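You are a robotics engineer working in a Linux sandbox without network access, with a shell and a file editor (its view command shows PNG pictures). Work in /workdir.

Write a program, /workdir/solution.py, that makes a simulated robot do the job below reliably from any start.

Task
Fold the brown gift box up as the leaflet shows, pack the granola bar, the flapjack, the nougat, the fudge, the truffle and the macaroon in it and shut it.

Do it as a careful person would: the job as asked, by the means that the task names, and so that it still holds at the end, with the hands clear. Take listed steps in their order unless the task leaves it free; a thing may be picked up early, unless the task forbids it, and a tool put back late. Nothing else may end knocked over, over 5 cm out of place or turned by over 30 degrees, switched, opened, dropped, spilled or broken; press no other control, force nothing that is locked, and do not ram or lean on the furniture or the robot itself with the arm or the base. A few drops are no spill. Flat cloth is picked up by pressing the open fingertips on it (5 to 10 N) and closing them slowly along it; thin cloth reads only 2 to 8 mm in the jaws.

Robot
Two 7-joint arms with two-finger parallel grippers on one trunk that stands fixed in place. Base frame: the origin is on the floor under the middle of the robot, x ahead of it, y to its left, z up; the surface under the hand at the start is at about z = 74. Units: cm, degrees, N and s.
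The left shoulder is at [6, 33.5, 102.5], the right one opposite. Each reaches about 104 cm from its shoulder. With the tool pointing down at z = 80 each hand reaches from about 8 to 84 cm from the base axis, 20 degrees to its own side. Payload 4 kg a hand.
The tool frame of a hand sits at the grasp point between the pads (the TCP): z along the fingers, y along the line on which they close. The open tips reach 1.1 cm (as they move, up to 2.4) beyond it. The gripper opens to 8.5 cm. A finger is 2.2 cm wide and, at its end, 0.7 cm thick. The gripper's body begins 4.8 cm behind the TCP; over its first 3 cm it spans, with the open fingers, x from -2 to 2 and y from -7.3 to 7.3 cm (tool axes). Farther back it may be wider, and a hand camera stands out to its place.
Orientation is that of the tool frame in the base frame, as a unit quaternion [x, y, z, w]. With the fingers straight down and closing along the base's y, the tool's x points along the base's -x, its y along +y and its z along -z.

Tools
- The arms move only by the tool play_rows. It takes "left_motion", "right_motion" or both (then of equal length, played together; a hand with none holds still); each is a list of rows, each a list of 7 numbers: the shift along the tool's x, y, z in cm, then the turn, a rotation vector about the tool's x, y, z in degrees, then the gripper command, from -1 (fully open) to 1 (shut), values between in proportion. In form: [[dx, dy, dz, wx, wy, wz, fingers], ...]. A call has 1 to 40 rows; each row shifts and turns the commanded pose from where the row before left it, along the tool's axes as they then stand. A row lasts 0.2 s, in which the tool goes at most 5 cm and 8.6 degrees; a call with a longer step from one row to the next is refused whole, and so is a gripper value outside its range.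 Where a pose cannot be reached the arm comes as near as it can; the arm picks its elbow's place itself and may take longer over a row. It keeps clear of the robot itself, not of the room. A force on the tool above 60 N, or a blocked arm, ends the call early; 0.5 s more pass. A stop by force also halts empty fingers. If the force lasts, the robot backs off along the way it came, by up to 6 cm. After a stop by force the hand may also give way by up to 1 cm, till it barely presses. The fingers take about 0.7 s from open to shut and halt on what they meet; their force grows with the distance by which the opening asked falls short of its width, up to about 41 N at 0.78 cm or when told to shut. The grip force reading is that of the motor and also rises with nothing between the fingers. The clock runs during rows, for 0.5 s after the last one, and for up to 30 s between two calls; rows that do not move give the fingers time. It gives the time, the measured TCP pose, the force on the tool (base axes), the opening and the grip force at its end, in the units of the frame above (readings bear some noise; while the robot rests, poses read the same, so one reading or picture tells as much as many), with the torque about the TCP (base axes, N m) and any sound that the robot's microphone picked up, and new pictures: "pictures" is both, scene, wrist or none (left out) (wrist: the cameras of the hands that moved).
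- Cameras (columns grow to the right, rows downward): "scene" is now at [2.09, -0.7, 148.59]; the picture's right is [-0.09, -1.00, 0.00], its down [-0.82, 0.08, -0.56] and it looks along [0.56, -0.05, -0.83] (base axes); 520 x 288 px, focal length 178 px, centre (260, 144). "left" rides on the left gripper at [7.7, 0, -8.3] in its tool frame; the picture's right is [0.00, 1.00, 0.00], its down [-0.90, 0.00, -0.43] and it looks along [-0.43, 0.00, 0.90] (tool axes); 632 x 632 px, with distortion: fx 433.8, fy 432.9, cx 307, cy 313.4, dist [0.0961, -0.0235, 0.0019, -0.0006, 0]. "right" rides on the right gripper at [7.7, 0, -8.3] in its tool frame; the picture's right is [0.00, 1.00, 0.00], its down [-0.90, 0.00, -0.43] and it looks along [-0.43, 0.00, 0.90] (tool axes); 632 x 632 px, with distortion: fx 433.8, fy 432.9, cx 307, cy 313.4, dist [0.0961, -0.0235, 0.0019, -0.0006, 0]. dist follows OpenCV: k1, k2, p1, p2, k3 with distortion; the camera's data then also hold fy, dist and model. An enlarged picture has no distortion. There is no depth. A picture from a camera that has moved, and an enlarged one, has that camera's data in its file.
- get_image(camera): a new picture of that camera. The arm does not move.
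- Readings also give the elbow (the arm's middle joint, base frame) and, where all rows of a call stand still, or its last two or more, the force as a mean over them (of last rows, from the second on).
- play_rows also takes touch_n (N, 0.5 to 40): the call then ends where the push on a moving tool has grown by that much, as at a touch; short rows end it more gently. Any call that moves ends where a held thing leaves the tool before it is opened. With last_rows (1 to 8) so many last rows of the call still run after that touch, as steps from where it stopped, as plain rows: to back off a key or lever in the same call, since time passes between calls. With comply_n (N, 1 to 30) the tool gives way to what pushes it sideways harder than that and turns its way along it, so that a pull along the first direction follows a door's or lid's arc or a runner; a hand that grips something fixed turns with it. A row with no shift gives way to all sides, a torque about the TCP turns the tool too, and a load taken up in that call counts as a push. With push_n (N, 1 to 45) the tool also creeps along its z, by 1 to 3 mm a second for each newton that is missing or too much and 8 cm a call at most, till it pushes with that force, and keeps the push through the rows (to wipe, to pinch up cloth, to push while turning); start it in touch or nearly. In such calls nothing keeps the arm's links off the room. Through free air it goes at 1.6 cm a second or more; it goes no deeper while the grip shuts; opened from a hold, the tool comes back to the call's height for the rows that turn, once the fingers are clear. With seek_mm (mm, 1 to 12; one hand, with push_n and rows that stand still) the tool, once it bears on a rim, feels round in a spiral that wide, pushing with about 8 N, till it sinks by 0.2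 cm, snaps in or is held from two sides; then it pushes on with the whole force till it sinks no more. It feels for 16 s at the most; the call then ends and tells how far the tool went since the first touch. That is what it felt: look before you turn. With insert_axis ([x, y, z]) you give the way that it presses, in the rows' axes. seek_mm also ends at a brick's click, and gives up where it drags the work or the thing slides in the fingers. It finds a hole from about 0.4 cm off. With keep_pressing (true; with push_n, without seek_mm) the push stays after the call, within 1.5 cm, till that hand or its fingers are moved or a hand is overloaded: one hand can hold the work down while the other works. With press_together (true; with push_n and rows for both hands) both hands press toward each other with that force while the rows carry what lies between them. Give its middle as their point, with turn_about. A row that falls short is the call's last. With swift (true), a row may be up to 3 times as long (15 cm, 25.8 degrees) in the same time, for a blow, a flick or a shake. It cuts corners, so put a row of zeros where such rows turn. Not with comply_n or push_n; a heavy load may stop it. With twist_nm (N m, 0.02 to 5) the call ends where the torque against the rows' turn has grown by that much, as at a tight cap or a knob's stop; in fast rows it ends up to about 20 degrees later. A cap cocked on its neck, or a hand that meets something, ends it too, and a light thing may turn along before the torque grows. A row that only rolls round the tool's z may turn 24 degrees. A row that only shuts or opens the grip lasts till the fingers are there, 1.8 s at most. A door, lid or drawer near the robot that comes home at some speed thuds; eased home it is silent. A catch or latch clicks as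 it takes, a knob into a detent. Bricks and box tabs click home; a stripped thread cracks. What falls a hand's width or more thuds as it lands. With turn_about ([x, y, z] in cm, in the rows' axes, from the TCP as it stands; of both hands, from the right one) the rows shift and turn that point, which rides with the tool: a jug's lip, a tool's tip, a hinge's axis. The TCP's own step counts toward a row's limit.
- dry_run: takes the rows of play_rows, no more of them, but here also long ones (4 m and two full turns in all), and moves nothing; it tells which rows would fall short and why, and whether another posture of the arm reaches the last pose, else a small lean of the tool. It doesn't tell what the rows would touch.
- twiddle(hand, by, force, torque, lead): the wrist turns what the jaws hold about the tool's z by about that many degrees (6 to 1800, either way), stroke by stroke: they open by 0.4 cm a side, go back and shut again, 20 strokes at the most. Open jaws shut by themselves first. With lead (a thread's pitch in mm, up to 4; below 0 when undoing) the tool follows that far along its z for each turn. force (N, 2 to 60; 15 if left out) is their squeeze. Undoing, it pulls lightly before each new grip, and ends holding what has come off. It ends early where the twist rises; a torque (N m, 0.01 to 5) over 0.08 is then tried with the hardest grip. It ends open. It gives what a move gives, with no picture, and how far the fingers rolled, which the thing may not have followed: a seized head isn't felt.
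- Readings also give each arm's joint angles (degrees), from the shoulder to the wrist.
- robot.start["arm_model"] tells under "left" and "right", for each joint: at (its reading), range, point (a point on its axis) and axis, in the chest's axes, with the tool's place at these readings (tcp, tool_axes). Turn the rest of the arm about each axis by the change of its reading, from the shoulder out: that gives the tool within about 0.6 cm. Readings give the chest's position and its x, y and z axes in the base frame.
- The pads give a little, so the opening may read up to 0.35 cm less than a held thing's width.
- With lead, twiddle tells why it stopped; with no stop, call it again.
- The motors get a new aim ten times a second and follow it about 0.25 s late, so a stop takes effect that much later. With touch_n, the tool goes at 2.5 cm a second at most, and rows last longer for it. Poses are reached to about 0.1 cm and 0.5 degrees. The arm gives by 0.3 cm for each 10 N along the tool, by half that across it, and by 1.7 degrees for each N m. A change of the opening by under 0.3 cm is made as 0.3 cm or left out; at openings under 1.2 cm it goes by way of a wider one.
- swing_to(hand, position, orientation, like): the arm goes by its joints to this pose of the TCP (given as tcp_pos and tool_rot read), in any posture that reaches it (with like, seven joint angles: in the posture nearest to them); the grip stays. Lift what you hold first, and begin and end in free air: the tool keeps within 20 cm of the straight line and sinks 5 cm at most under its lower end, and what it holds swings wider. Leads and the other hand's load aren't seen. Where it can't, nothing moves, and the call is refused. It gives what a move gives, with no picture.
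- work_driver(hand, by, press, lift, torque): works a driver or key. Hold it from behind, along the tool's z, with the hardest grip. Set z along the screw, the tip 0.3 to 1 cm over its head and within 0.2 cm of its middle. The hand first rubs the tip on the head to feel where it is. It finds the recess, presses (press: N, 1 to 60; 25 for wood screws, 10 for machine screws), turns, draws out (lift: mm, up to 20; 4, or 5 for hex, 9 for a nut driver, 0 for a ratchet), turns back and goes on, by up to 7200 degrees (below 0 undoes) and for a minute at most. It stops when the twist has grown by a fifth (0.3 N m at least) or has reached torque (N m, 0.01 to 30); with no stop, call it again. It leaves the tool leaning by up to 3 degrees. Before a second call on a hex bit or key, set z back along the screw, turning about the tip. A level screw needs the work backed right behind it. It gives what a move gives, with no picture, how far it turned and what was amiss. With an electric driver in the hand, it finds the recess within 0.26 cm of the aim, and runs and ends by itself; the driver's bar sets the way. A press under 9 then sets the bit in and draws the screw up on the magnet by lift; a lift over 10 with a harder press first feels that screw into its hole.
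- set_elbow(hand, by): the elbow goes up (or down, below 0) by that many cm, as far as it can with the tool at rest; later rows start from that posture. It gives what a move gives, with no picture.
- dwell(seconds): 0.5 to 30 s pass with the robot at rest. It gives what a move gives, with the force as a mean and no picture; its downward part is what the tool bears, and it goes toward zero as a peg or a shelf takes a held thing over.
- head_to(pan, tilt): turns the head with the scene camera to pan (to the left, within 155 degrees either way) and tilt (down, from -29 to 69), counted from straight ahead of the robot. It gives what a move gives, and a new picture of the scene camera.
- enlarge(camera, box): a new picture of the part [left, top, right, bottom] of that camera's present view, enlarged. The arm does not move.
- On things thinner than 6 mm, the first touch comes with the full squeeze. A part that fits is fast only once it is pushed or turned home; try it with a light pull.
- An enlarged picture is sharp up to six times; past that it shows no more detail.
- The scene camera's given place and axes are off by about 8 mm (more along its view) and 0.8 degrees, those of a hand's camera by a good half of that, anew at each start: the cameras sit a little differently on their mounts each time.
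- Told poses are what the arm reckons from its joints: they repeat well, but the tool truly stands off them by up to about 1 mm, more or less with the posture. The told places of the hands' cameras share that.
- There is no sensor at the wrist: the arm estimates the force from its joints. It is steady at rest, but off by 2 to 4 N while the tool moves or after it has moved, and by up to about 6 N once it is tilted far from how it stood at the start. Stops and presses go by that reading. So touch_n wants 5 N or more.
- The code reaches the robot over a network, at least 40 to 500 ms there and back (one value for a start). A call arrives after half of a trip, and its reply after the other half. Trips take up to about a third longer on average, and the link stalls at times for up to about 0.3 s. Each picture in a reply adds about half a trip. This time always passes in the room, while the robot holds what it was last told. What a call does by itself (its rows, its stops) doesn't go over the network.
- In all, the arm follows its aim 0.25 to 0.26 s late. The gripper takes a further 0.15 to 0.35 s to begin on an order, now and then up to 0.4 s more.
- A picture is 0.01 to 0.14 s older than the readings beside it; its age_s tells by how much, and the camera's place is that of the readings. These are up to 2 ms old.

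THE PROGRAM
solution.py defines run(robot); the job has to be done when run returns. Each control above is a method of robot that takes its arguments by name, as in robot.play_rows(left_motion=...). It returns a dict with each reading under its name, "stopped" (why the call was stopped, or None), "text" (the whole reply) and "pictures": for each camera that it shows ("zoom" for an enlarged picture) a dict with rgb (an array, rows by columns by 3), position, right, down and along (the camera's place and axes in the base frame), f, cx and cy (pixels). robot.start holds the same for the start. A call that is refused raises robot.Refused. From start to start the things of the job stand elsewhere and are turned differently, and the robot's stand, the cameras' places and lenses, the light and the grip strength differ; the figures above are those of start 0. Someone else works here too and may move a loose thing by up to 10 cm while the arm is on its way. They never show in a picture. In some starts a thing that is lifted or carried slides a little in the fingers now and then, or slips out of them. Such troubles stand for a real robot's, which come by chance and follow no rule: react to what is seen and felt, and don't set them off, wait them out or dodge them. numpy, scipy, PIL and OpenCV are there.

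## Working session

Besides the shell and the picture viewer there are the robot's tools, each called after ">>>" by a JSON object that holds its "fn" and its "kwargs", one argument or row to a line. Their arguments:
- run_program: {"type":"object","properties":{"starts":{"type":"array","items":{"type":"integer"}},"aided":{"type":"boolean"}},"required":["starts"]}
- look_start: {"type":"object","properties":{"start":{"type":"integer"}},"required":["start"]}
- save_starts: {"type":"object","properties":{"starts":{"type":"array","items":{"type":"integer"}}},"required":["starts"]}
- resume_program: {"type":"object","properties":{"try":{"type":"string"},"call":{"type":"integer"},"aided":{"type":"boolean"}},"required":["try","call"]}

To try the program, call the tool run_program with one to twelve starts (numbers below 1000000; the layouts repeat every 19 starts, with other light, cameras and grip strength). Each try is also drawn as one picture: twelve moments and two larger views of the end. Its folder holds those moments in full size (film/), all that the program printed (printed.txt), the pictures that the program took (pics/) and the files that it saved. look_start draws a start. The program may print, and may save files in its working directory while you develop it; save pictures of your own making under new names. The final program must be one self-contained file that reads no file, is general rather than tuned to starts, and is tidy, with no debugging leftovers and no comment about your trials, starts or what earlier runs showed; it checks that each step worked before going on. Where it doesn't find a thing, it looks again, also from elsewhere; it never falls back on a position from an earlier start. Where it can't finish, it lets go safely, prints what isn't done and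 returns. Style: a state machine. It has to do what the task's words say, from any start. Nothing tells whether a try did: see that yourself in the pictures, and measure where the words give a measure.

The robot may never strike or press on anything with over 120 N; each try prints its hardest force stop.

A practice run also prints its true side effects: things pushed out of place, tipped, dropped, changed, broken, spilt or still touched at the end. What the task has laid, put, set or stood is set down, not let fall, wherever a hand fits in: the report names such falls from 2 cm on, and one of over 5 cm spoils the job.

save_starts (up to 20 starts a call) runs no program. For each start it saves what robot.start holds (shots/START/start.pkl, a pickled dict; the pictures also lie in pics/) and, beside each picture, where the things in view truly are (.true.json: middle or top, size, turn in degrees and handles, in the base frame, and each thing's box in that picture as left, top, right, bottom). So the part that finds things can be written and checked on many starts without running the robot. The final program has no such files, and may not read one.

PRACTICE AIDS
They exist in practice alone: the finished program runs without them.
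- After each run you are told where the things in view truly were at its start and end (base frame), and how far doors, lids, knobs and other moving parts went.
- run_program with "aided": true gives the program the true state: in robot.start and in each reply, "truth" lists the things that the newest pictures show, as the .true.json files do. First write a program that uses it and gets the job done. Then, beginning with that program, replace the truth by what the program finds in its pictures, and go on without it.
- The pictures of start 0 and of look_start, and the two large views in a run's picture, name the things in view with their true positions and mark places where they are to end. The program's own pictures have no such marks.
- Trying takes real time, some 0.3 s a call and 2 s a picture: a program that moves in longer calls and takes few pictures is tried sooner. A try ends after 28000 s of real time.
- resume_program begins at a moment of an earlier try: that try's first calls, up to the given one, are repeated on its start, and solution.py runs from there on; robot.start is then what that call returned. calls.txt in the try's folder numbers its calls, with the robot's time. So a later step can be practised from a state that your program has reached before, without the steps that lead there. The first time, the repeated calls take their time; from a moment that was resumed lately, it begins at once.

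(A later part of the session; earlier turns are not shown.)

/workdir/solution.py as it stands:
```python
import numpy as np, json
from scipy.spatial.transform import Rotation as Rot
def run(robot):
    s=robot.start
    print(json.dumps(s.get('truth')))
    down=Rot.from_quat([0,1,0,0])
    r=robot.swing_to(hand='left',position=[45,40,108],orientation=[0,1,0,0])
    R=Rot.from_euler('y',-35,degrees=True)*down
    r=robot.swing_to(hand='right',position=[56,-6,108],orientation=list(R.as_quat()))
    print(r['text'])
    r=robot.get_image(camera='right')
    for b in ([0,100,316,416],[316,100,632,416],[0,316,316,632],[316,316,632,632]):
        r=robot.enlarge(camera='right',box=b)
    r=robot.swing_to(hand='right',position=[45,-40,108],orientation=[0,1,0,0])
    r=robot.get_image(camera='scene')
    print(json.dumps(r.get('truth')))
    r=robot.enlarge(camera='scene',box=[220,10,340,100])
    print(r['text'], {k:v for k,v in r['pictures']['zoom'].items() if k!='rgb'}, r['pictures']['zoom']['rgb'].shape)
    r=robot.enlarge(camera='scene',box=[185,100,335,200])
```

>>> {"fn": "run_program", "kwargs": {
  "starts": [9],
  "aided": true
}}

```text
start 9: the program ran to its end; ended at 16 s after 11 calls; force stops 0; side effects: none; picture: runs/003_start9/film.png
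truly, at the start (base frame, cm): brown gift box middle [39.9, -2.8, 74.1], turned 2.0 degrees; granola bar middle [65.5, 21.9, 74.8], turned 134.0 degrees; brown gift box inside top [39.9, -2.6, 74.3], turned 2.0 degrees; flapjack middle [58.9, 7.9, 74.9], turned 7.0 degrees; nougat middle [57.1, -19.9, 75.0], turned 150.0 degrees; fudge middle [67.4, -6.0, 75.0], turned 7.0 degrees; truffle middle [64.5, -23.3, 75.1], turned 149.0 degrees; macaroon middle [60.0, -6.2, 75.1], turned 59.0 degrees; brown gift box back wall middle [39.6, 7.8, 74.1], turned to -0.0 degrees (shut 90.0, open 0.0); brown gift box lid middle [39.3, 17.8, 74.1], turned to 0.0 degrees (shut 90.0, open 0.0); brown gift box right lid wing middle [49.3, 18.4, 74.1], turned to 0.0 degrees (shut 90.0, open 0.0); brown gift box right back ear middle [50.6, 8.0, 74.1], turned to 0.0 degrees (shut 90.0, open 0.0); brown gift box inner wall middle [40.3, -18.8, 74.1], turned to 0.0 degrees (shut 90.0, open 0.0); brown gift box wall top middle [40.3, -16.1, 74.1], turned to -0.0 degrees (shut 90.0, open 0.0); brown gift box lid flap middle [39.0, 27.4, 74.1], turned to 0.0 degrees (shut 90.0, open 0.0); brown gift box left lid wing middle [29.2, 17.9, 74.1], turned to 0.0 degrees (shut 90.0, open 0.0)
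truly, at the end (base frame, cm): brown gift box middle [39.9, -2.8, 74.1], turned 2.0 degrees; granola bar middle [65.5, 21.9, 74.8], turned 134.0 degrees; brown gift box inside top [39.9, -2.6, 74.3], turned 2.0 degrees; flapjack middle [58.9, 7.9, 74.9], turned 7.0 degrees; nougat middle [57.1, -19.9, 75.0], turned 150.0 degrees; fudge middle [67.4, -6.0, 75.0], turned 7.0 degrees; truffle middle [64.5, -23.3, 75.1], turned 149.0 degrees; macaroon middle [60.0, -6.2, 75.1], turned 59.0 degrees; brown gift box right front ear middle [51.2, -13.2, 74.1], turned to -0.0 degrees (shut 90.0, open 0.0); brown gift box inner wall middle [40.3, -18.8, 74.1], turned to 0.0 degrees (shut 90.0, open 0.0); brown gift box wall top middle [40.3, -16.1, 74.1], turned to -0.0 degrees (shut 90.0, open 0.0); brown gift box front wall middle [40.2, -13.4, 74.1], turned to -0.0 degrees (shut 90.0, open 0.0); brown gift box lid flap middle [39.0, 27.4, 74.1], turned to 0.0 degrees (shut 90.0, open 0.0); brown gift box right side middle [50.9, -2.5, 74.1], turned to 0.0 degrees (shut 90.0, open 0.0); brown gift box left front ear middle [29.1, -13.8, 74.1], turned to -0.0 degrees (shut 90.0, open 0.0); brown gift box right lid wing middle [49.3, 18.4, 74.1], turned to 0.0 degrees (shut 90.0, open 0.0)
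truly, parts that move: brown gift box back wall turns from 90 (shut) to 0 (open) degrees: -0 at the start, -0 to -0 on the way, -0 at the end; brown gift box lid turns from 90 (shut) to 0 (open) degrees: 0 at the start, 0 to 0 on the way, 0 at the end; brown gift box right lid wing turns from 90 (shut) to 0 (open) degrees: 0 at the start, 0 to 0 on the way, 0 at the end; brown gift box right back ear turns from 90 (shut) to 0 (open) degrees: 0 at the start, 0 to 0 on the way, 0 at the end; brown gift box inner wall turns from 90 (shut) to 0 (open) degrees: 0 at the start, 0 to 0 on the way, 0 at the end; brown gift box wall top turns from 90 (shut) to 0 (open) degrees: -0 at the start, -0 to -0 on the way, -0 at the end; brown gift box lid flap turns from 90 (shut) to 0 (open) degrees: 0 at the start, 0 to 0 on the way, 0 at the end; brown gift box left lid wing turns from 90 (shut) to 0 (open) degrees: 0 at the start, 0 to 0 on the way, 0 at the end
aw": 7.0, "tilt": 0, "foot_top_z": [74.0, 75.8]}, {"name": "nougat", "centre": [57.1, -19.9, 75.0], "size": [2.4, 5.0, 2.0], "yaw": 150.0, "tilt": 0, "foot_top_z": [74.0, 76.0]}, {"name": "fudge", "centre": [67.4, -6.0, 75.0], "size": [3.2, 3.2, 2.0], "yaw": 7.0, "tilt": 0, "foot_top_z": [74.0, 76.0]}, {"name": "truffle", "centre": [64.5, -23.3, 75.1], "size": [3.5, 3.5, 2.2], "yaw": 149.0, "tilt": 0, "foot_top_z": [74.0, 76.2]}, {"name": "macaroon", "centre": [60.0, -6.2, 75.1], "size": [3.5, 3.5, 2.2], "yaw": 59.0, "tilt": 0, "foot_top_z": [74.0, 76.2]}, {"name": "brown gift box right front ear", "centre": [51.2, -13.2, 74.1], "handles": [[50.9, -15.5, 74.1]], "moves": "turns", "axis": [-1.0, -0.03, 0.0], "pivot": [51.2, -10.3, 74.1], "now": -0.0, "shut_open": [90.0, 0.0]}, {"name": "brown gift box inner wall", "centre":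 [40.3, -18.8, 74.1], "handles": [[40.4, -20.3, 74.1]], "moves": "turns", "axis": [-1.0, -0.03, 0.0], "pivot": [40.3, -16.4, 74.1], "now": 0.0, "shut_open": [90.0, 0.0]}, {"name": "brown gift box wall top", "centre": [40.3, -16.1, 74.1], "moves": "turns", "axis": [-1.0, -0.03, 0.0], "pivot": [40.2, -15.7, 74.1], "now": -0.0, "shut_open": [90.0, 0.0]}, {"name": "brown gift box front wall", "centre": [40.2, -13.4, 74.1], "moves": "turns", "axis": [-1.0, -0.03, 0.0], "pivot": [40.1, -10.9, 74.1], "now": -0.0, "shut_open": [90.0, 0.0]}, {"name": "brown gift box lid flap", "centre": [39.0, 27.4, 74.1], "handles": [[39.0, 28.7, 74.1]], "moves": "turns", "axis": [1.0, 0.03, 0.0], "pivot": [39.1, 25.5, 74.1], "now": 0.0, "shut_open": [90.0, 0.0]}, {"name": "brown gift box right side", "centre": [50.9, -2.5, 74.1], "moves": "turns", "axis": [0.03, -1.0, 0.0], "pivot": [48.5, -2.5, 74.1], "now": 0.0, "shut_open": [90.0, 0.0]}, {"name": "brown gift box left front ear", "centre": [29.1, -13.8, 74.1], "handles": [[30.2, -16.1, 74.1]], "moves": "turns", "axis": [-1.0, -0.03, 0.0], "pivot": [29.0, -10.9, 74.1], "now": -0.0, "shut_open": [90.0, 0.0]}, {"name": "brown gift box right lid wing", "centre": [49.3, 18.4, 74.1], "handles": [[50.6, 19.6, 74.1]], "moves": "turns", "axis": [0.03, -1.0, 0.0], "pivot": [47.5, 18.1, 74.1], "now": 0.0, "shut_open": [90.0, 0.0]}]
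3.20 times; it has an f, cx and cy of its own {'position': array([  1.73,   0.51, 148.18]), 'right': array([ 0.069 , -0.9976,  0.    ]), 'down': array([-0.8534, -0.059 , -0.518 ]), 'along': array([ 0.5168,  0.0357, -0.8554]), 'f': 663.3, 'cx': 196.0, 'cy': 428.8, 'age_s': 0.038} (288, 520, 3)
```

```bash
cd /workdir; ls -R runs/003_start9; cat runs/003_start9/calls.txt
```

```text
runs/003_start9:
calls.txt
film
film.png
pics
printed.txt
solution.py

runs/003_start9/film:
00_0s.png
01_0s.png
02_7s.png
03_7s.png
04_7s.png
05_14s.png
06_14s.png
07_14s.png
08_14s.png
09_14s.png
10_16s.png
11_16s.png

runs/003_start9/pics:
000_left.json
000_left.png
000_right.json
000_right.png
000_scene.json
000_scene.png
004_right.json
004_right.png
005_zoom.json
005_zoom.png
006_zoom.json
006_zoom.png
007_zoom.json
007_zoom.png
008_zoom.json
008_zoom.png
011_scene.json
011_scene.png
012_zoom.json
012_zoom.png
013_zoom.json
013_zoom.png
1 3.9 s swing_to
2 7.1 s swing_to
3 7.5 s get_image
4 8.1 s enlarge
5 8.7 s enlarge
6 9.3 s enlarge
7 9.9 s enlarge
8 14.0 s swing_to
9 14.4 s get_image
10 15.0 s enlarge
11 15.6 s enlarge
```

View /workdir/runs/003_start9/film.png

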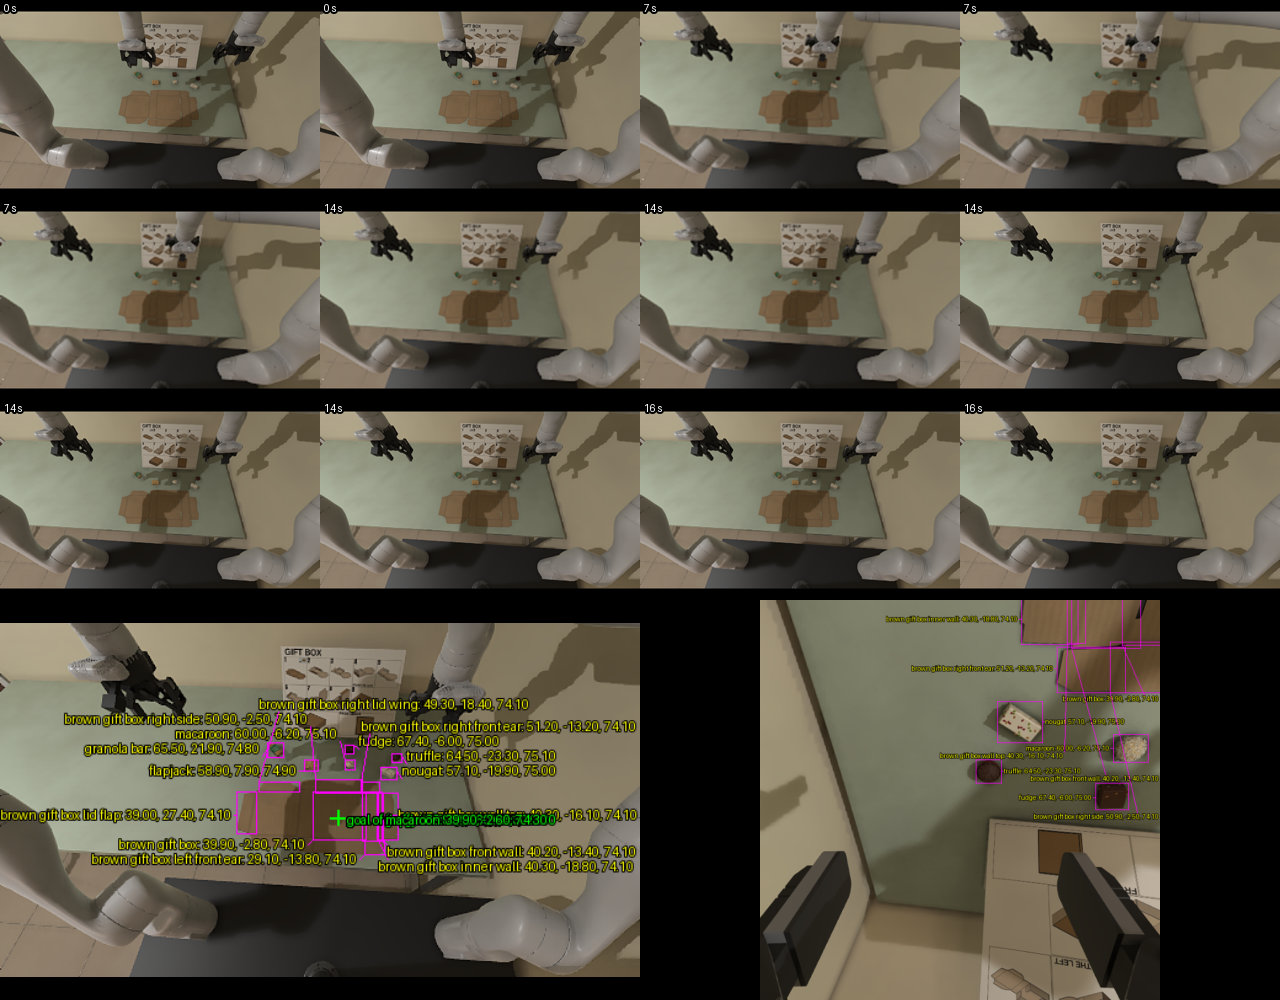

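```bash
cd /workdir; python3 -c "
import cv2,numpy as np
p='runs/003_start9/pics/'
a=cv2.imread(p+'004_right.png')[::-1,::-1]
cv2.imwrite('tmp/a.png',cv2.resize(a,None,fx=2,fy=2,interpolation=cv2.INTER_CUBIC))
b=np.vstack([cv2.imread(p+'012_zoom.png'),cv2.imread(p+'013_zoom.png')])
cv2.imwrite('tmp/b.png',cv2.resize(b,None,fx=2.5,fy=2.5,interpolation=cv2.INTER_CUBIC))
"
```

```text
(no output)
```

View /workdir/tmp/a.png

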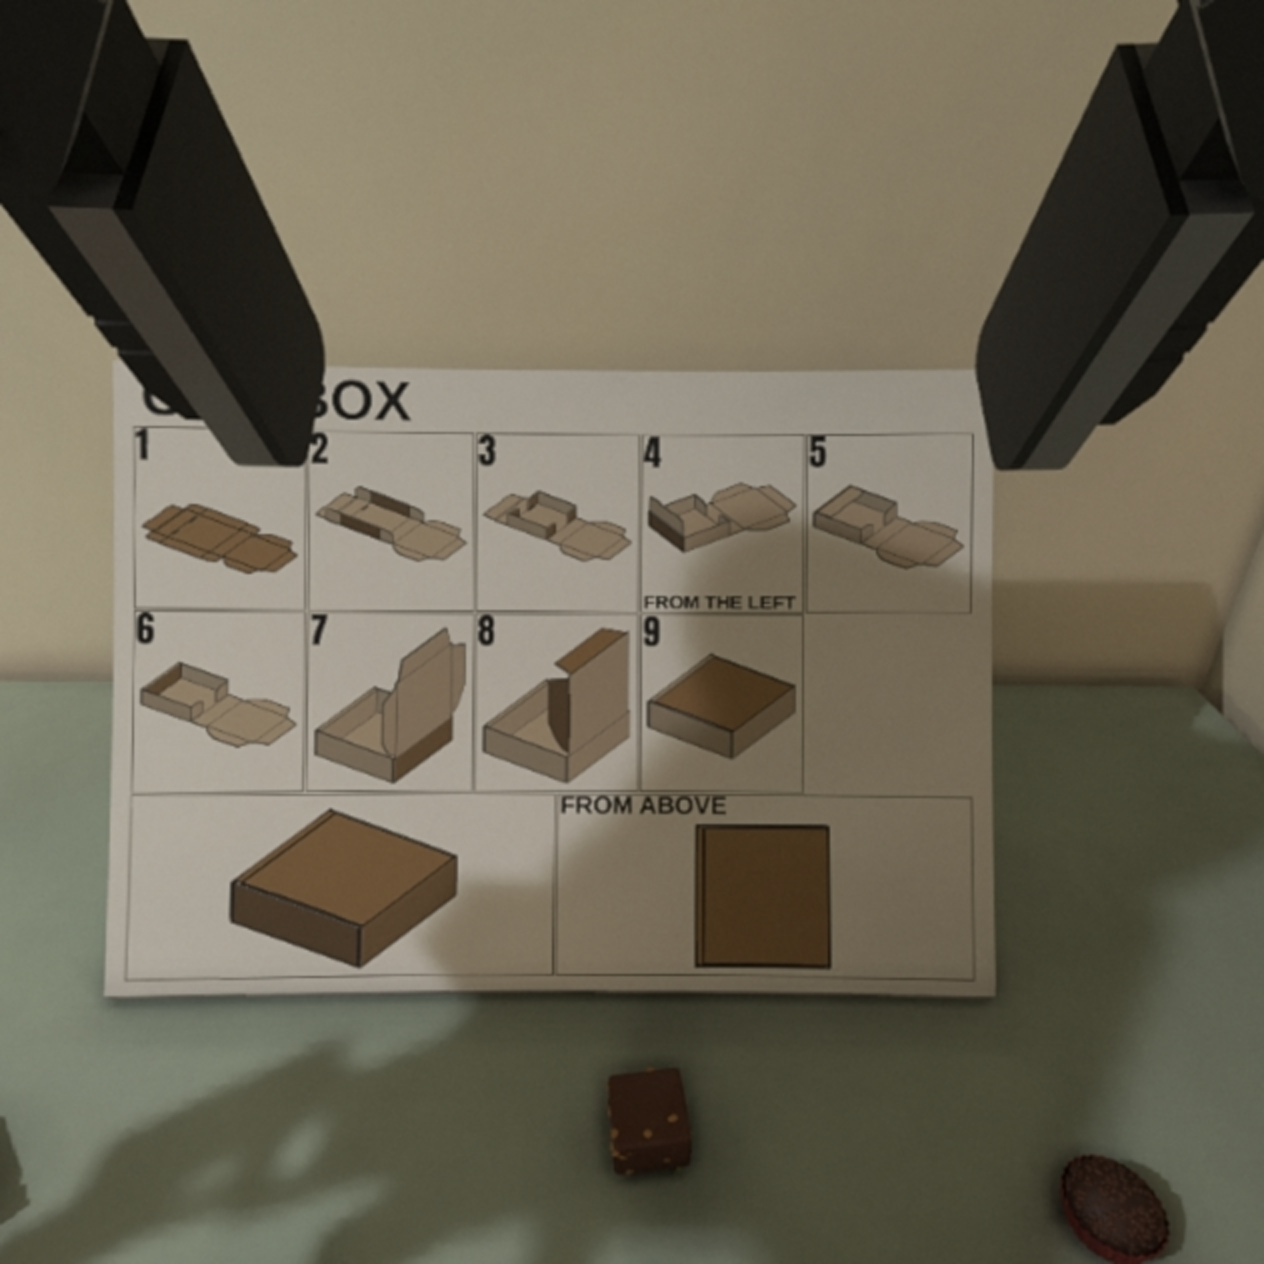

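View /workdir/tmp/b.png

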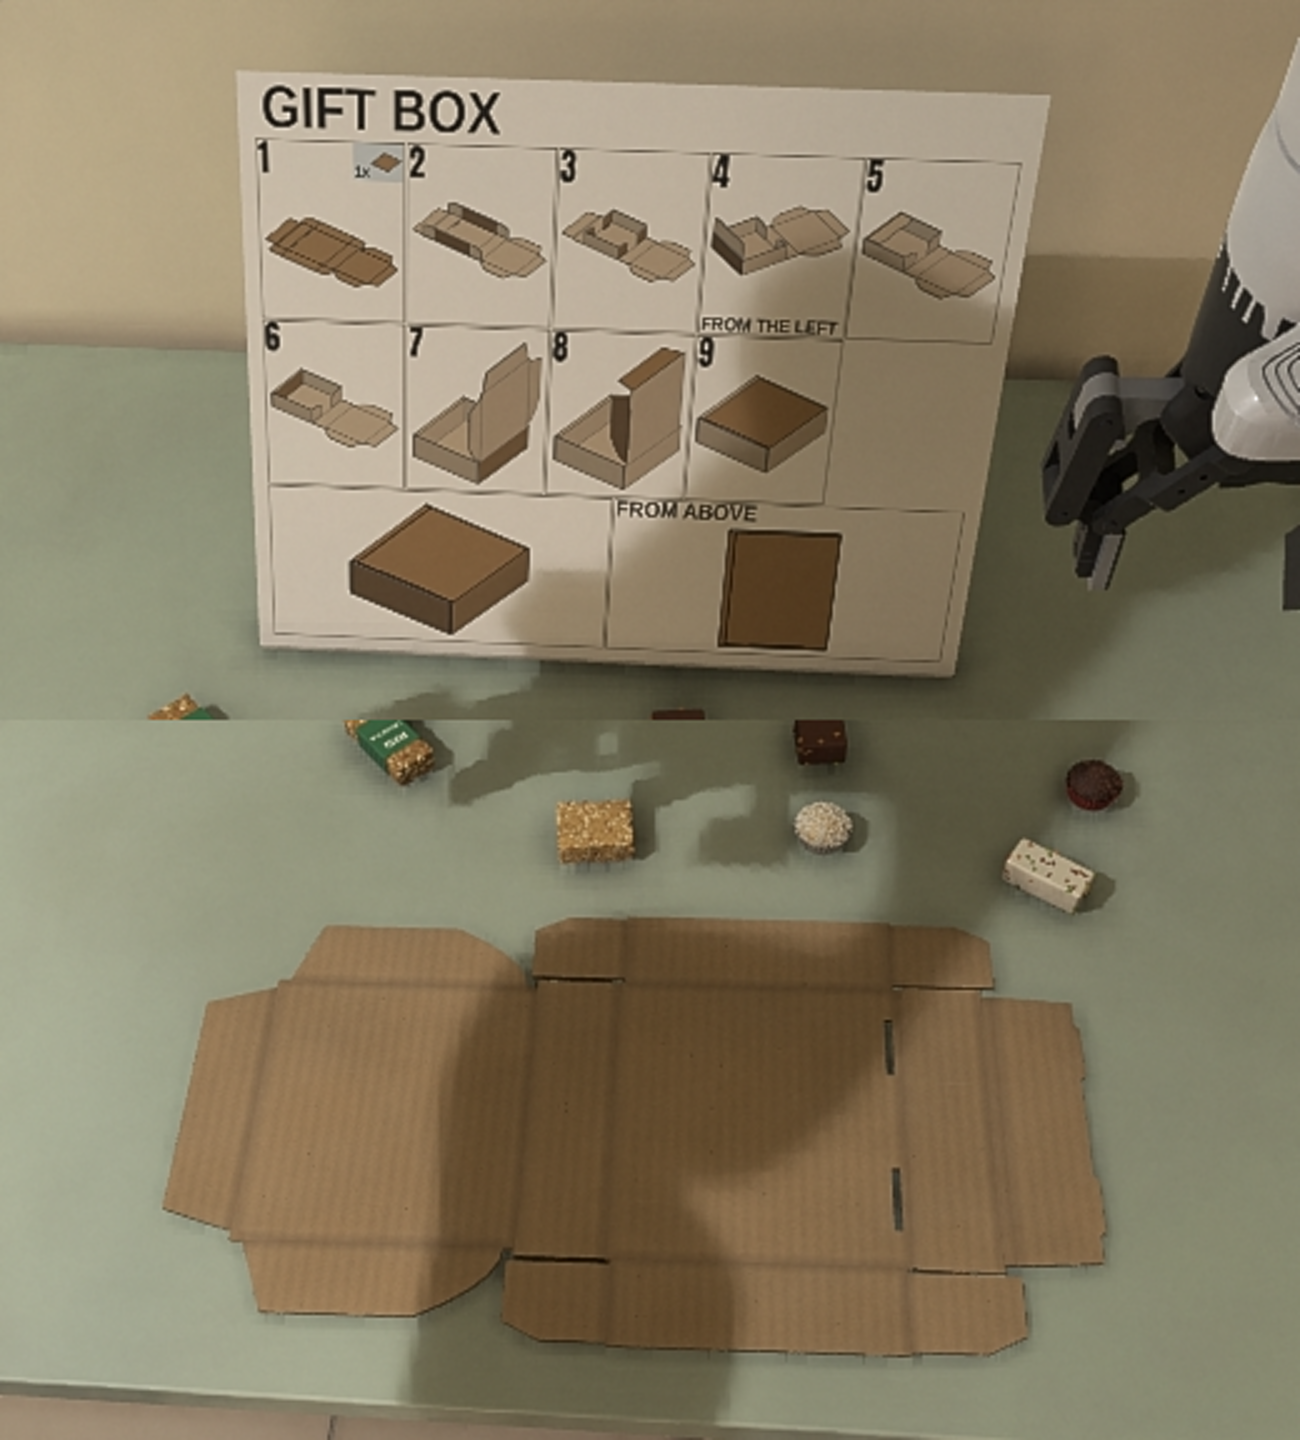

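```bash
cd /workdir; mkdir -p dev; cat > dev/lib0.py <<'EOF'
import numpy as np, json, time
from scipy.spatial.transform import Rotation as Rot
np.set_printoptions(precision=2,suppress=True,linewidth=160)
def unit(v):
    v=np.asarray(v,float); return v/np.linalg.norm(v)
def frame(z,x):
    z=unit(z); x=np.asarray(x,float); x=unit(x-z*(x@z)); return np.column_stack([x,np.cross(z,x),z])
def frame_y(z,y):
    z=unit(z); y=np.asarray(y,float); y=unit(y-z*(y@z)); return np.column_stack([np.cross(y,z),y,z])
def rot(axis,deg): return Rot.from_rotvec(unit(axis)*np.radians(deg)).as_matrix()
X,Y,Z=np.eye(3)
class Bot:
    def __init__(s,robot):
        s.r=robot; s.last=robot.start; s.p={}; s.R={}; s.g={}
        for h in('left','right'):
            s.sync(h); s.g[h]=min(8.5,s.last[h+'_opening']) if s.last[h+'_opening']>0.35 else 0
        s.truth={}; s.note(robot.start)
    def note(s,r):
        t=r.get('truth')
        if t:
            if isinstance(t,dict): t=t['things']
            s.fresh={}
            for k in t: s.truth[k['name'].replace('brown gift box ','')]=k; s.fresh[k['name'].replace('brown gift box ','')]=k
    def meas(s,h): return np.array(s.last[h+'_tcp_pos']),Rot.from_quat(s.last[h+'_tool_rot']).as_matrix()
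    def sync(s,h): s.p[h],s.R[h]=s.meas(h)
    def swing(s,h,p,R,**k):
        s.last=s.r.swing_to(hand=h,position=[float(v) for v in p],orientation=[float(v) for v in Rot.from_matrix(R).as_quat()],**k); s.p[h]=np.array(p,float); s.R[h]=R
    def go(s,step=4.,turn=8.,hold=0,opts={},**paths):
        n=max(len(v) for v in paths.values()); cur={h:(s.p[h],s.R[h],s.g[h]) for h in paths}; seq={h:[] for h in paths}
        for i in range(n):
            k=1; tg={}
            for h,v in paths.items():
                w=v[min(i,len(v)-1)]; c=cur[h]
                tg[h]=tuple(c[j] if j>=len(w) or w[j] is None else w[j] for j in range(3))
                k=max(k,np.ceil(np.linalg.norm(np.array(tg[h][0])-c[0])/step),np.ceil(np.degrees(Rot.from_matrix(c[1].T@tg[h][1]).magnitude())/turn))
            k=int(k)
            for h in paths:
                c=cur[h]; rv=Rot.from_matrix(c[1].T@tg[h][1]).as_rotvec()
                for j in range(1,k+1):
                    seq[h].append((c[0]+(np.array(tg[h][0])-c[0])*j/k,c[1]@Rot.from_rotvec(rv*j/k).as_matrix(),c[2]+(tg[h][2]-c[2])*j/k))
                cur[h]=seq[h][-1]
        for h in paths: seq[h]+=[seq[h][-1]]*hold
        N=len(seq[h])
        for a in range(0,N,40):
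            args={}
            for h in paths:
                rows=[]
                for p,R,g in seq[h][a:a+40]:
                    rows.append([float(v) for v in [*(s.R[h].T@(p-s.p[h])),*np.degrees(Rot.from_matrix(s.R[h].T@R).as_rotvec()),np.clip(1-2*g/8.5,-1,1)]])
                    s.p[h],s.R[h],s.g[h]=p,R,g
                args[h+'_motion']=rows
            s.last=s.r.play_rows(**args,**opts); s.note(s.last)
            if 'sound' in s.last['text'] or 'heard' in s.last['text']: print('   TEXT',[l for l in s.last['text'].split('\n') if 'sound' in l or 'heard' in l])
            if s.last['stopped']:
                print('   stopped:',s.last['stopped'])
                for h in paths: s.sync(h)
                break
        return s.last
    def show(s,h,tag=''):
        p,R=s.meas(h)
        print(tag,h,'t',s.last['time_s'],'p',p,'err',p-s.p[h],'rerr',np.degrees(Rot.from_matrix(R@s.R[h].T).as_rotvec()),'F',s.last[h+'_wrist_force'],'op',s.last[h+'_opening'],s.last[h+'_finger_force'])
    def angles(s,tag='',cam='scene'):
        s.note(s.r.get_image(camera=cam))
        b=s.fresh.get('brown gift box')
        print(tag,{k:v['now'] for k,v in s.fresh.items() if 'now' in v},b and (b['centre'],b['yaw'],b['tilt']))
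EOF
cat > dev/e1.py <<'EOF'
def run(robot):
    b=Bot(robot)
    D=frame(-Z,-X)
    # camera straight down: tool leans by 25.5 deg
    C=D@rot(Y,25.45)
    b.go(left=[([45,42,108],D)],right=[([45,-20,108],D)])
    b.show('left');b.show('right')
    allp={}
    for cam in ([40,4,122],[40,-10,104],[40,4,104],[40,18,104]):
        p=np.array(cam)-C@np.array([7.7,0,-8.3])+[4,0,0]
        b.go(right=[(p,C)],left=[([45,55,108],D)],hold=2); b.show('right')
        b.angles(cam='right')
    print(b.last['text'])
    json.dump(b.truth,open('truth.json','w'))
    # look at the left gripper from the side
    b.go(right=[([45,-25,108],D)])
    Rr=frame(Y,Z)@rot(Y,25.45)
    b.swing('right',np.array([50,-15,105])-Rr@np.array([7.7,0,-8.3]),Rr); b.show('right')
    L=frame(-Z,Y)
    b.swing('left',[50,25,99],L); b.show('left')
    for g in (8.5,5,2,0):
        b.go(left=[(None,None,g)],hold=3); b.show('left')
        robot.enlarge(camera='right',box=[187,180,427,420])
    robot.get_image(camera='right')
    b.swing('left',[50,25,99],D); b.show('left')
    robot.enlarge(camera='right',box=[187,180,427,420])
    robot.get_image(camera='right')
EOF
cat dev/lib0.py dev/e1.py > solution.py
```

```text
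(no output)
```

>>> {"fn": "run_program", "kwargs": {
  "starts": [9],
  "aided": true
}}

```text
start 9: the program crashed; ended at 19 s after 11 calls; force stops 0; side effects: none; picture: runs/004_start9/film.png
truly, at the start (base frame, cm): brown gift box middle [39.9, -2.8, 74.1], turned 2.0 degrees; granola bar middle [65.5, 21.9, 74.8], turned 134.0 degrees; brown gift box inside top [39.9, -2.6, 74.3], turned 2.0 degrees; flapjack middle [58.9, 7.9, 74.9], turned 7.0 degrees; nougat middle [57.1, -19.9, 75.0], turned 150.0 degrees; fudge middle [67.4, -6.0, 75.0], turned 7.0 degrees; truffle middle [64.5, -23.3, 75.1], turned 149.0 degrees; macaroon middle [60.0, -6.2, 75.1], turned 59.0 degrees; brown gift box back wall middle [39.6, 7.8, 74.1], turned to -0.0 degrees (shut 90.0, open 0.0); brown gift box lid middle [39.3, 17.8, 74.1], turned to 0.0 degrees (shut 90.0, open 0.0); brown gift box right lid wing middle [49.3, 18.4, 74.1], turned to 0.0 degrees (shut 90.0, open 0.0); brown gift box right back ear middle [50.6, 8.0, 74.1], turned to 0.0 degrees (shut 90.0, open 0.0); brown gift box inner wall middle [40.3, -18.8, 74.1], turned to 0.0 degrees (shut 90.0, open 0.0); brown gift box wall top middle [40.3, -16.1, 74.1], turned to -0.0 degrees (shut 90.0, open 0.0); brown gift box lid flap middle [39.0, 27.4, 74.1], turned to 0.0 degrees (shut 90.0, open 0.0); brown gift box left lid wing middle [29.2, 17.9, 74.1], turned to 0.0 degrees (shut 90.0, open 0.0)
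truly, at the end (base frame, cm): brown gift box middle [39.9, -2.8, 74.1], turned 2.0 degrees; granola bar middle [65.5, 21.9, 74.8], turned 134.0 degrees; brown gift box inside top [39.9, -2.6, 74.3], turned 2.0 degrees; flapjack middle [58.9, 7.9, 74.9], turned 7.0 degrees; nougat middle [57.1, -19.9, 75.0], turned 150.0 degrees; fudge middle [67.4, -6.0, 75.0], turned 7.0 degrees; truffle middle [64.5, -23.3, 75.1], turned 149.0 degrees; macaroon middle [60.0, -6.2, 75.1], turned 59.0 degrees; brown gift box inner wall middle [40.3, -18.8, 74.1], turned to 0.0 degrees (shut 90.0, open 0.0); brown gift box wall top middle [40.3, -16.1, 74.1], turned to -0.0 degrees (shut 90.0, open 0.0); brown gift box front wall middle [40.2, -13.4, 74.1], turned to -0.0 degrees (shut 90.0, open 0.0); brown gift box right front ear middle [51.2, -13.2, 74.1], turned to -0.0 degrees (shut 90.0, open 0.0); brown gift box left front ear middle [29.1, -13.8, 74.1], turned to -0.0 degrees (shut 90.0, open 0.0); brown gift box lid flap middle [39.0, 27.4, 74.1], turned to 0.0 degrees (shut 90.0, open 0.0); brown gift box right side middle [50.9, -2.5, 74.1], turned to 0.0 degrees (shut 90.0, open 0.0)
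truly, parts that move: brown gift box back wall turns from 90 (shut) to 0 (open) degrees: -0 at the start, -0 to -0 on the way, -0 at the end; brown gift box lid turns from 90 (shut) to 0 (open) degrees: 0 at the start, 0 to 0 on the way, 0 at the end; brown gift box right lid wing turns from 90 (shut) to 0 (open) degrees: 0 at the start, 0 to 0 on the way, 0 at the end; brown gift box right back ear turns from 90 (shut) to 0 (open) degrees: 0 at the start, 0 to 0 on the way, 0 at the end; brown gift box inner wall turns from 90 (shut) to 0 (open) degrees: 0 at the start, 0 to 0 on the way, 0 at the end; brown gift box wall top turns from 90 (shut) to 0 (open) degrees: -0 at the start, -0 to -0 on the way, -0 at the end; brown gift box lid flap turns from 90 (shut) to 0 (open) degrees: 0 at the start, 0 to 0 on the way, 0 at the end; brown gift box left lid wing turns from 90 (shut) to 0 (open) degrees: 0 at the start, 0 to 0 on the way, 0 at the end
2 -6.56 -0.05] F [0.2, -0.9, -0.6] op 8.51 0.0
 {'right side': 0.0, 'right back ear': 0.0, 'right front ear': -0.0, 'back wall': -0.0, 'front wall': -0.0, 'wall top': -0.0, 'inner wall': 0.0, 'left side': 0.0} ([39.9, -2.8, 74.1], 2.0, 0)
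 right t 13.8 p [48.84 11.89 92.54] err [ 1.45 -6.11 -0.66] rerr [ 0.2  -6.56 -0.16] F [-0.6, -1.8, -0.9] op 8.51 0.0
 {'right back ear': 0.0, 'right lid wing': 0.0, 'back wall': -0.0, 'lid': 0.0, 'right side': 0.0, 'lid flap': 0.0, 'left lid wing': 0.0, 'left back ear': 0.0} ([39.9, -2.8, 74.1], 2.0, 0)
time_s: 13.8
left_tcp_pos: [45.05, 53.17, 107.99]
left_tool_rot: [0.0, 1.0, 0.0, 0.0]
left_wrist_force: [-1.4, -1.0, -1.3]
left_mean force: [-1.41, -1.12, -1.18]
left_moment: [0.06, -0.16, 0.12]
left_opening: 8.51
left_finger_force: 0.1
left_joint angles: [-68.9, 36.4, -78.6, 77.6, 35.7, 93.3, 175.4]
left_elbow: [13.78, 56.2, 136.7]
right_tcp_pos: [48.84, 11.89, 92.54]
right_tool_rot: [0.001, 0.986, 0.002, -0.164]
right_wrist_force: [-0.6, -1.8, -0.9]
right_mean force: [-0.41, -1.63, -0.82]
right_moment: [0.4, 0.05, -0.27]
right_opening: 8.51
right_finger_force: 0.0
right_joint angles: [35.0, 66.3, -30.7, 23.3, 13.6, 105.9, 130.8]
right_elbow: [37.8, -11.5, 119.71]
left joints allow a turn about the tool's z of: [20.0, -360.0]
right joints allow a turn about the tool's z of: [310.0, -40.0]
chest position: [-0.02, -0.0, 102.48]
chest axes: [[1.0, 0.0, 0.0], [0.0, 1.0, 0.0], [0.0, 0.0, 1.0]]
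head pan, tilt: [4.0, 58.8]
Traceback (most recent call last):
  File "solution.py", line 83, in run
    b.swing('right',np.array([50,-15,105])-Rr@np.array([7.7,0,-8.3]),Rr); b.show('right')
    ~~~~~~~^^^^^^^^^^^^^^^^^^^^^^^^^^^^^^^^^^^^^^^^^^^^^^^^^^^^^^^^^^^^^
  File "solution.py", line 27, in swing
    s.last=s.r.swing_to(hand=h,position=[float(v) for v in p],orientation=[float(v) for v in Rot.from_matrix(R).as_quat()],**k); s.p[h]=np.array(p,float); s.R[h]=R
           ~~~~~~~~~~~~^^^^^^^^^^^^^^^^^^^^^^^^^^^^^^^^^^^^^^^^^^^^^^^^^^^^^^^^^^^^^^^^^^^^^^^^^^^^^^^^^^^^^^^^^^^^^^^^^^^^^^^^
Refused: it found no way there; nothing moved
```

```bash
cd /workdir; ls runs/004*/ runs/004*/pics
```

```text
runs/004_start9/:
calls.txt
film
film.png
pics
printed.txt
solution.py
truth.json

runs/004_start9/pics:
000_left.json
000_left.png
000_right.json
000_right.png
000_scene.json
000_scene.png
004_right.json
004_right.png
006_right.json
006_right.png
009_right.json
009_right.png
011_right.json
011_right.png
```

```bash
cd /workdir; head -8 runs/004*/printed.txt; python3 -c "
import json,numpy as np
acc={}
for s in range(19):
    th={}
    for c in ['scene','left','right']:
        for t in json.load(open(f'shots/{s}/pics/000_{c}.true.json'))['things']:
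            th[t['name']]=t
    b=th['brown gift box']; c=np.array(b['centre'])
    # refine yaw from centre-line parts
    v=np.zeros(2)
    for n,sg in (('lid',1),('lid flap',1),('back wall',1),('inner wall',-1),('front wall',-1),('wall top',-1)):
        t=th.get('brown gift box '+n)
        if t: d=np.array(t['centre'])[:2]-c[:2]; v+=sg*d*np.linalg.norm(d)
    a=np.arctan2(-v[0],v[1]); R=np.array([[np.cos(a),np.sin(a),0],[-np.sin(a),np.cos(a),0],[0,0,1]])
    for n,t in th.items():
        if 'pivot' in t:
            acc.setdefault(n,[]).append(np.r_[R@(t['pivot']-c),R@(t['centre']-c),R@(np.array(t.get('handles',[t['centre']])[0])-c),R@np.array(t['axis'])])
np.set_printoptions(precision=2,suppress=True,linewidth=160)
for n,v in acc.items(): print(n[15:].ljust(16),len(v),np.mean(v,0))
"; python3 -c "
import cv2,numpy as np
p='runs/004_start9/pics/'
a=[cv2.imread(p+n+'_right.png')[::-1,::-1] for n in('004','006','009','011')]
cv2.imwrite('tmp/a.png',np.vstack([np.hstack(a[:2]),np.hstack(a[2:])]))"; python3 -c "import mujoco; print(mujoco.__version__)"
```

```text
 left t 2.7 p [ 45.06  42.03 108.01] err [0.06 0.03 0.01] rerr [-0.11  0.    0.  ] F [-0.3, 0.4, -0.2] op 8.51 0.0
 right t 2.7 p [ 45.   -20.05 108.  ] err [ 0.   -0.05  0.  ] rerr [0.   0.   0.11] F [-0.8, 0.5, 0.0] op 8.51 0.0
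 right t 5.2 p [ 46.78  -2.22 110.45] err [-0.61 -6.22 -0.75] rerr [ 0.22 -6.56 -0.05] F [-0.7, -2.8, -1.8] op 8.51 0.2
 {'right side': 0.0, 'right back ear': 0.0, 'right front ear': -0.0, 'back wall': -0.0, 'front wall': -0.0, 'wall top': -0.0, 'inner wall': 0.0, 'left side': 0.0} ([39.9, -2.8, 74.1], 2.0, 0)
 right t 8.3 p [ 48.75 -16.14  92.46] err [ 1.36 -6.14 -0.74] rerr [ 0.22 -6.56 -0.05] F [0.0, -1.3, -0.3] op 8.51 0.2
 {'right front ear': -0.0, 'wall top': -0.0, 'inner wall': 0.0, 'front wall': -0.0, 'right side': 0.0, 'left front ear': -0.0, 'left side': 0.0, 'right back ear': 0.0} ([39.9, -2.8, 74.1], 2.0, 0)
 right t 11.1 p [48.79 -2.11 92.56] err [ 1.4  -6.11 -0.64] rerr [ 0.22 -6.56 -0.05] F [0.2, -0.9, -0.6] op 8.51 0.0
 {'right side': 0.0, 'right back ear': 0.0, 'right front ear': -0.0, 'back wall': -0.0, 'front wall': -0.0, 'wall top': -0.0, 'inner wall': 0.0, 'left side': 0.0} ([39.9, -2.8, 74.1], 2.0, 0)
inner wall       15 [  0.   -13.65   0.     0.   -16.02   0.    -0.01 -17.58   0.    -1.    -0.     0.  ]
wall top         15 [  0.01 -12.95   0.     0.   -13.33   0.     0.   -13.33   0.    -1.    -0.     0.  ]
front wall       14 [ -0.01  -8.16   0.     0.   -10.59   0.     0.   -10.59   0.    -1.    -0.     0.  ]
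lid              14 [ 0.02 12.95  0.    0.   20.63  0.    0.   20.63  0.    1.   -0.    0.  ]
back wall        11 [-0.    8.16  0.   -0.   10.58  0.   -0.   10.58  0.    1.    0.    0.  ]
right front ear  14 [ 11.14  -7.83   0.    11.05 -10.76   0.    10.64 -13.02   0.    -1.     0.     0.  ]
right lid wing   12 [ 8.21 20.63  0.   10.05 20.92  0.   11.39 22.02  0.    0.   -1.    0.  ]
right back ear   13 [11.12  7.8   0.   11.05 10.5   0.   10.61 12.54  0.    1.    0.    0.  ]
right side       11 [ 8.65  0.    0.   11.07 -0.02  0.   11.07 -0.02  0.    0.   -1.    0.  ]
left back ear    6 [-11.11   7.81   0.   -11.03  10.52   0.   -10.08  12.6    0.     1.    -0.     0.  ]
lid flap         9 [ 0.01 28.26  0.    0.   30.23  0.    0.02 31.46  0.    1.    0.    0.  ]
left front ear   7 [-11.11  -7.86   0.   -11.07 -10.77   0.   -10.09 -13.03   0.    -1.    -0.     0.  ]
left lid wing    6 [ -8.19  20.63   0.   -10.04  20.93   0.   -11.4   22.01   0.     0.     1.     0.  ]
left side        5 [ -8.66  -0.01   0.   -11.06  -0.02   0.   -11.06  -0.02   0.    -0.     1.     0.  ]
3.10.0
```

View /workdir/tmp/a.png

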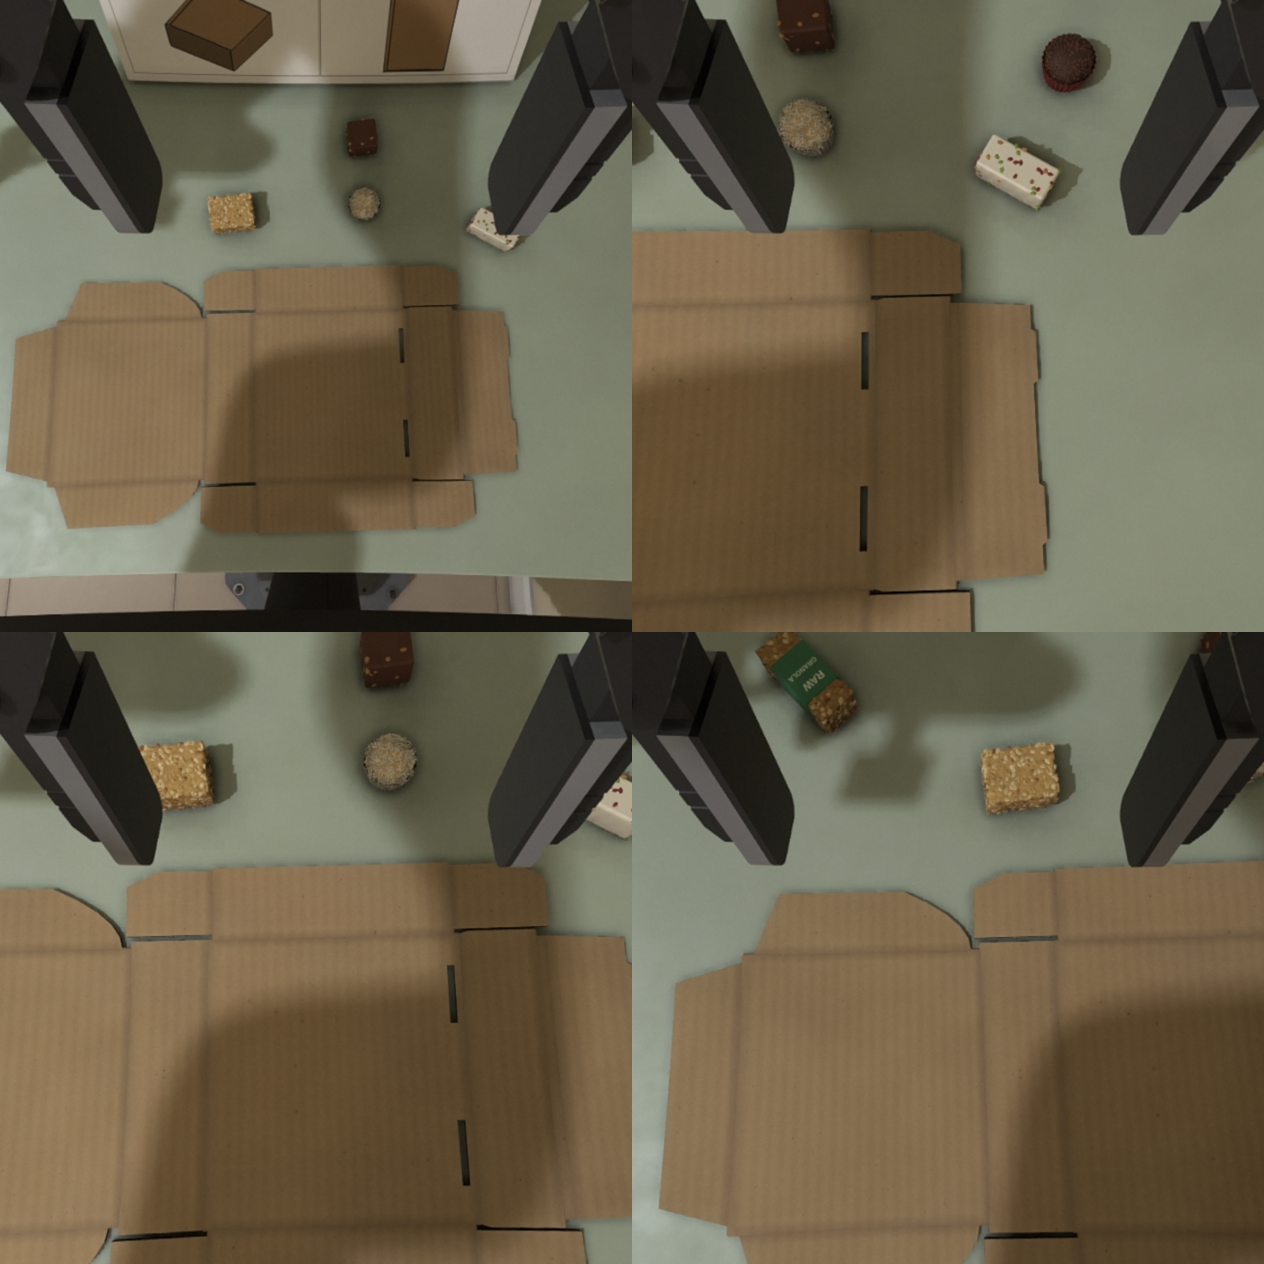

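```bash
cd /workdir; cat > dev/util.py <<'EOF'
import numpy as np, cv2, json
def load(path):
    c=json.load(open(path+'.json')); c['rgb']=cv2.imread(path+'.png')[...,::-1].copy()
    for k in('position','right','down','along'): c[k]=np.array(c[k])
    return c
def proj(c,P):
    d=np.asarray(P,float)-c['position']; z=d@c['along']; x=d@c['right']/z; y=d@c['down']/z
    if c.get('dist') is not None:
        k1,k2,p1,p2,k3=c['dist']; r=x*x+y*y; g=1+k1*r+k2*r*r+k3*r**3
        x,y=x*g+2*p1*x*y+p2*(r+2*x*x),y*g+p1*(r+2*y*y)+2*p2*x*y
    return np.stack([c['cx']+c['f']*x,c['cy']+c.get('fy',c['f'])*y],-1)
EOF
python3 -c "
import sys; sys.path.insert(0,'dev')
from util import *
a=np.radians(1.6); R=np.array([[np.cos(a),-np.sin(a),0],[np.sin(a),np.cos(a),0],[0,0,1]])
S=30
out=[]
for n in('004','006','009','011'):
    c=load('runs/004_start9/pics/'+n+'_right')
    v,u=np.mgrid[0:30*S,0:54*S]
    P=np.stack([15-v/S,34-u/S,0*u],-1)@R.T+[39.9,-2.78,74.3]
    m=proj(c,P).astype(np.float32)-0.5
    out.append(cv2.remap(c['rgb'],m[...,0],m[...,1],cv2.INTER_CUBIC))
im=out[0].copy()
im[:22*S,:20*S]=out[3][:22*S,:20*S]; im[:22*S,20*S:36*S]=out[2][:22*S,20*S:36*S]; im[:22*S,36*S:]=out[1][:22*S,36*S:]
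im=np.clip(im*1.5,0,255).astype(np.uint8)
for y in range(-20,35):
    for x in range(-15,16):
        cv2.circle(im,(int((34-y)*S),int((15-x)*S)),2 if x%5==0 and y%5==0 else 1,(0,0,255),-1)
    if y%2==0: cv2.putText(im,str(y),(int((34-y)*S)-8,15*S-5),0,0.45,(255,255,255),1)
for x in range(-14,15,2): cv2.putText(im,str(x),(34*S+4,int((15-x)*S)+4),0,0.45,(255,255,255),1)
cv2.imwrite('tmp/a.png',im[...,::-1])
"
```

```text
(no output)
```

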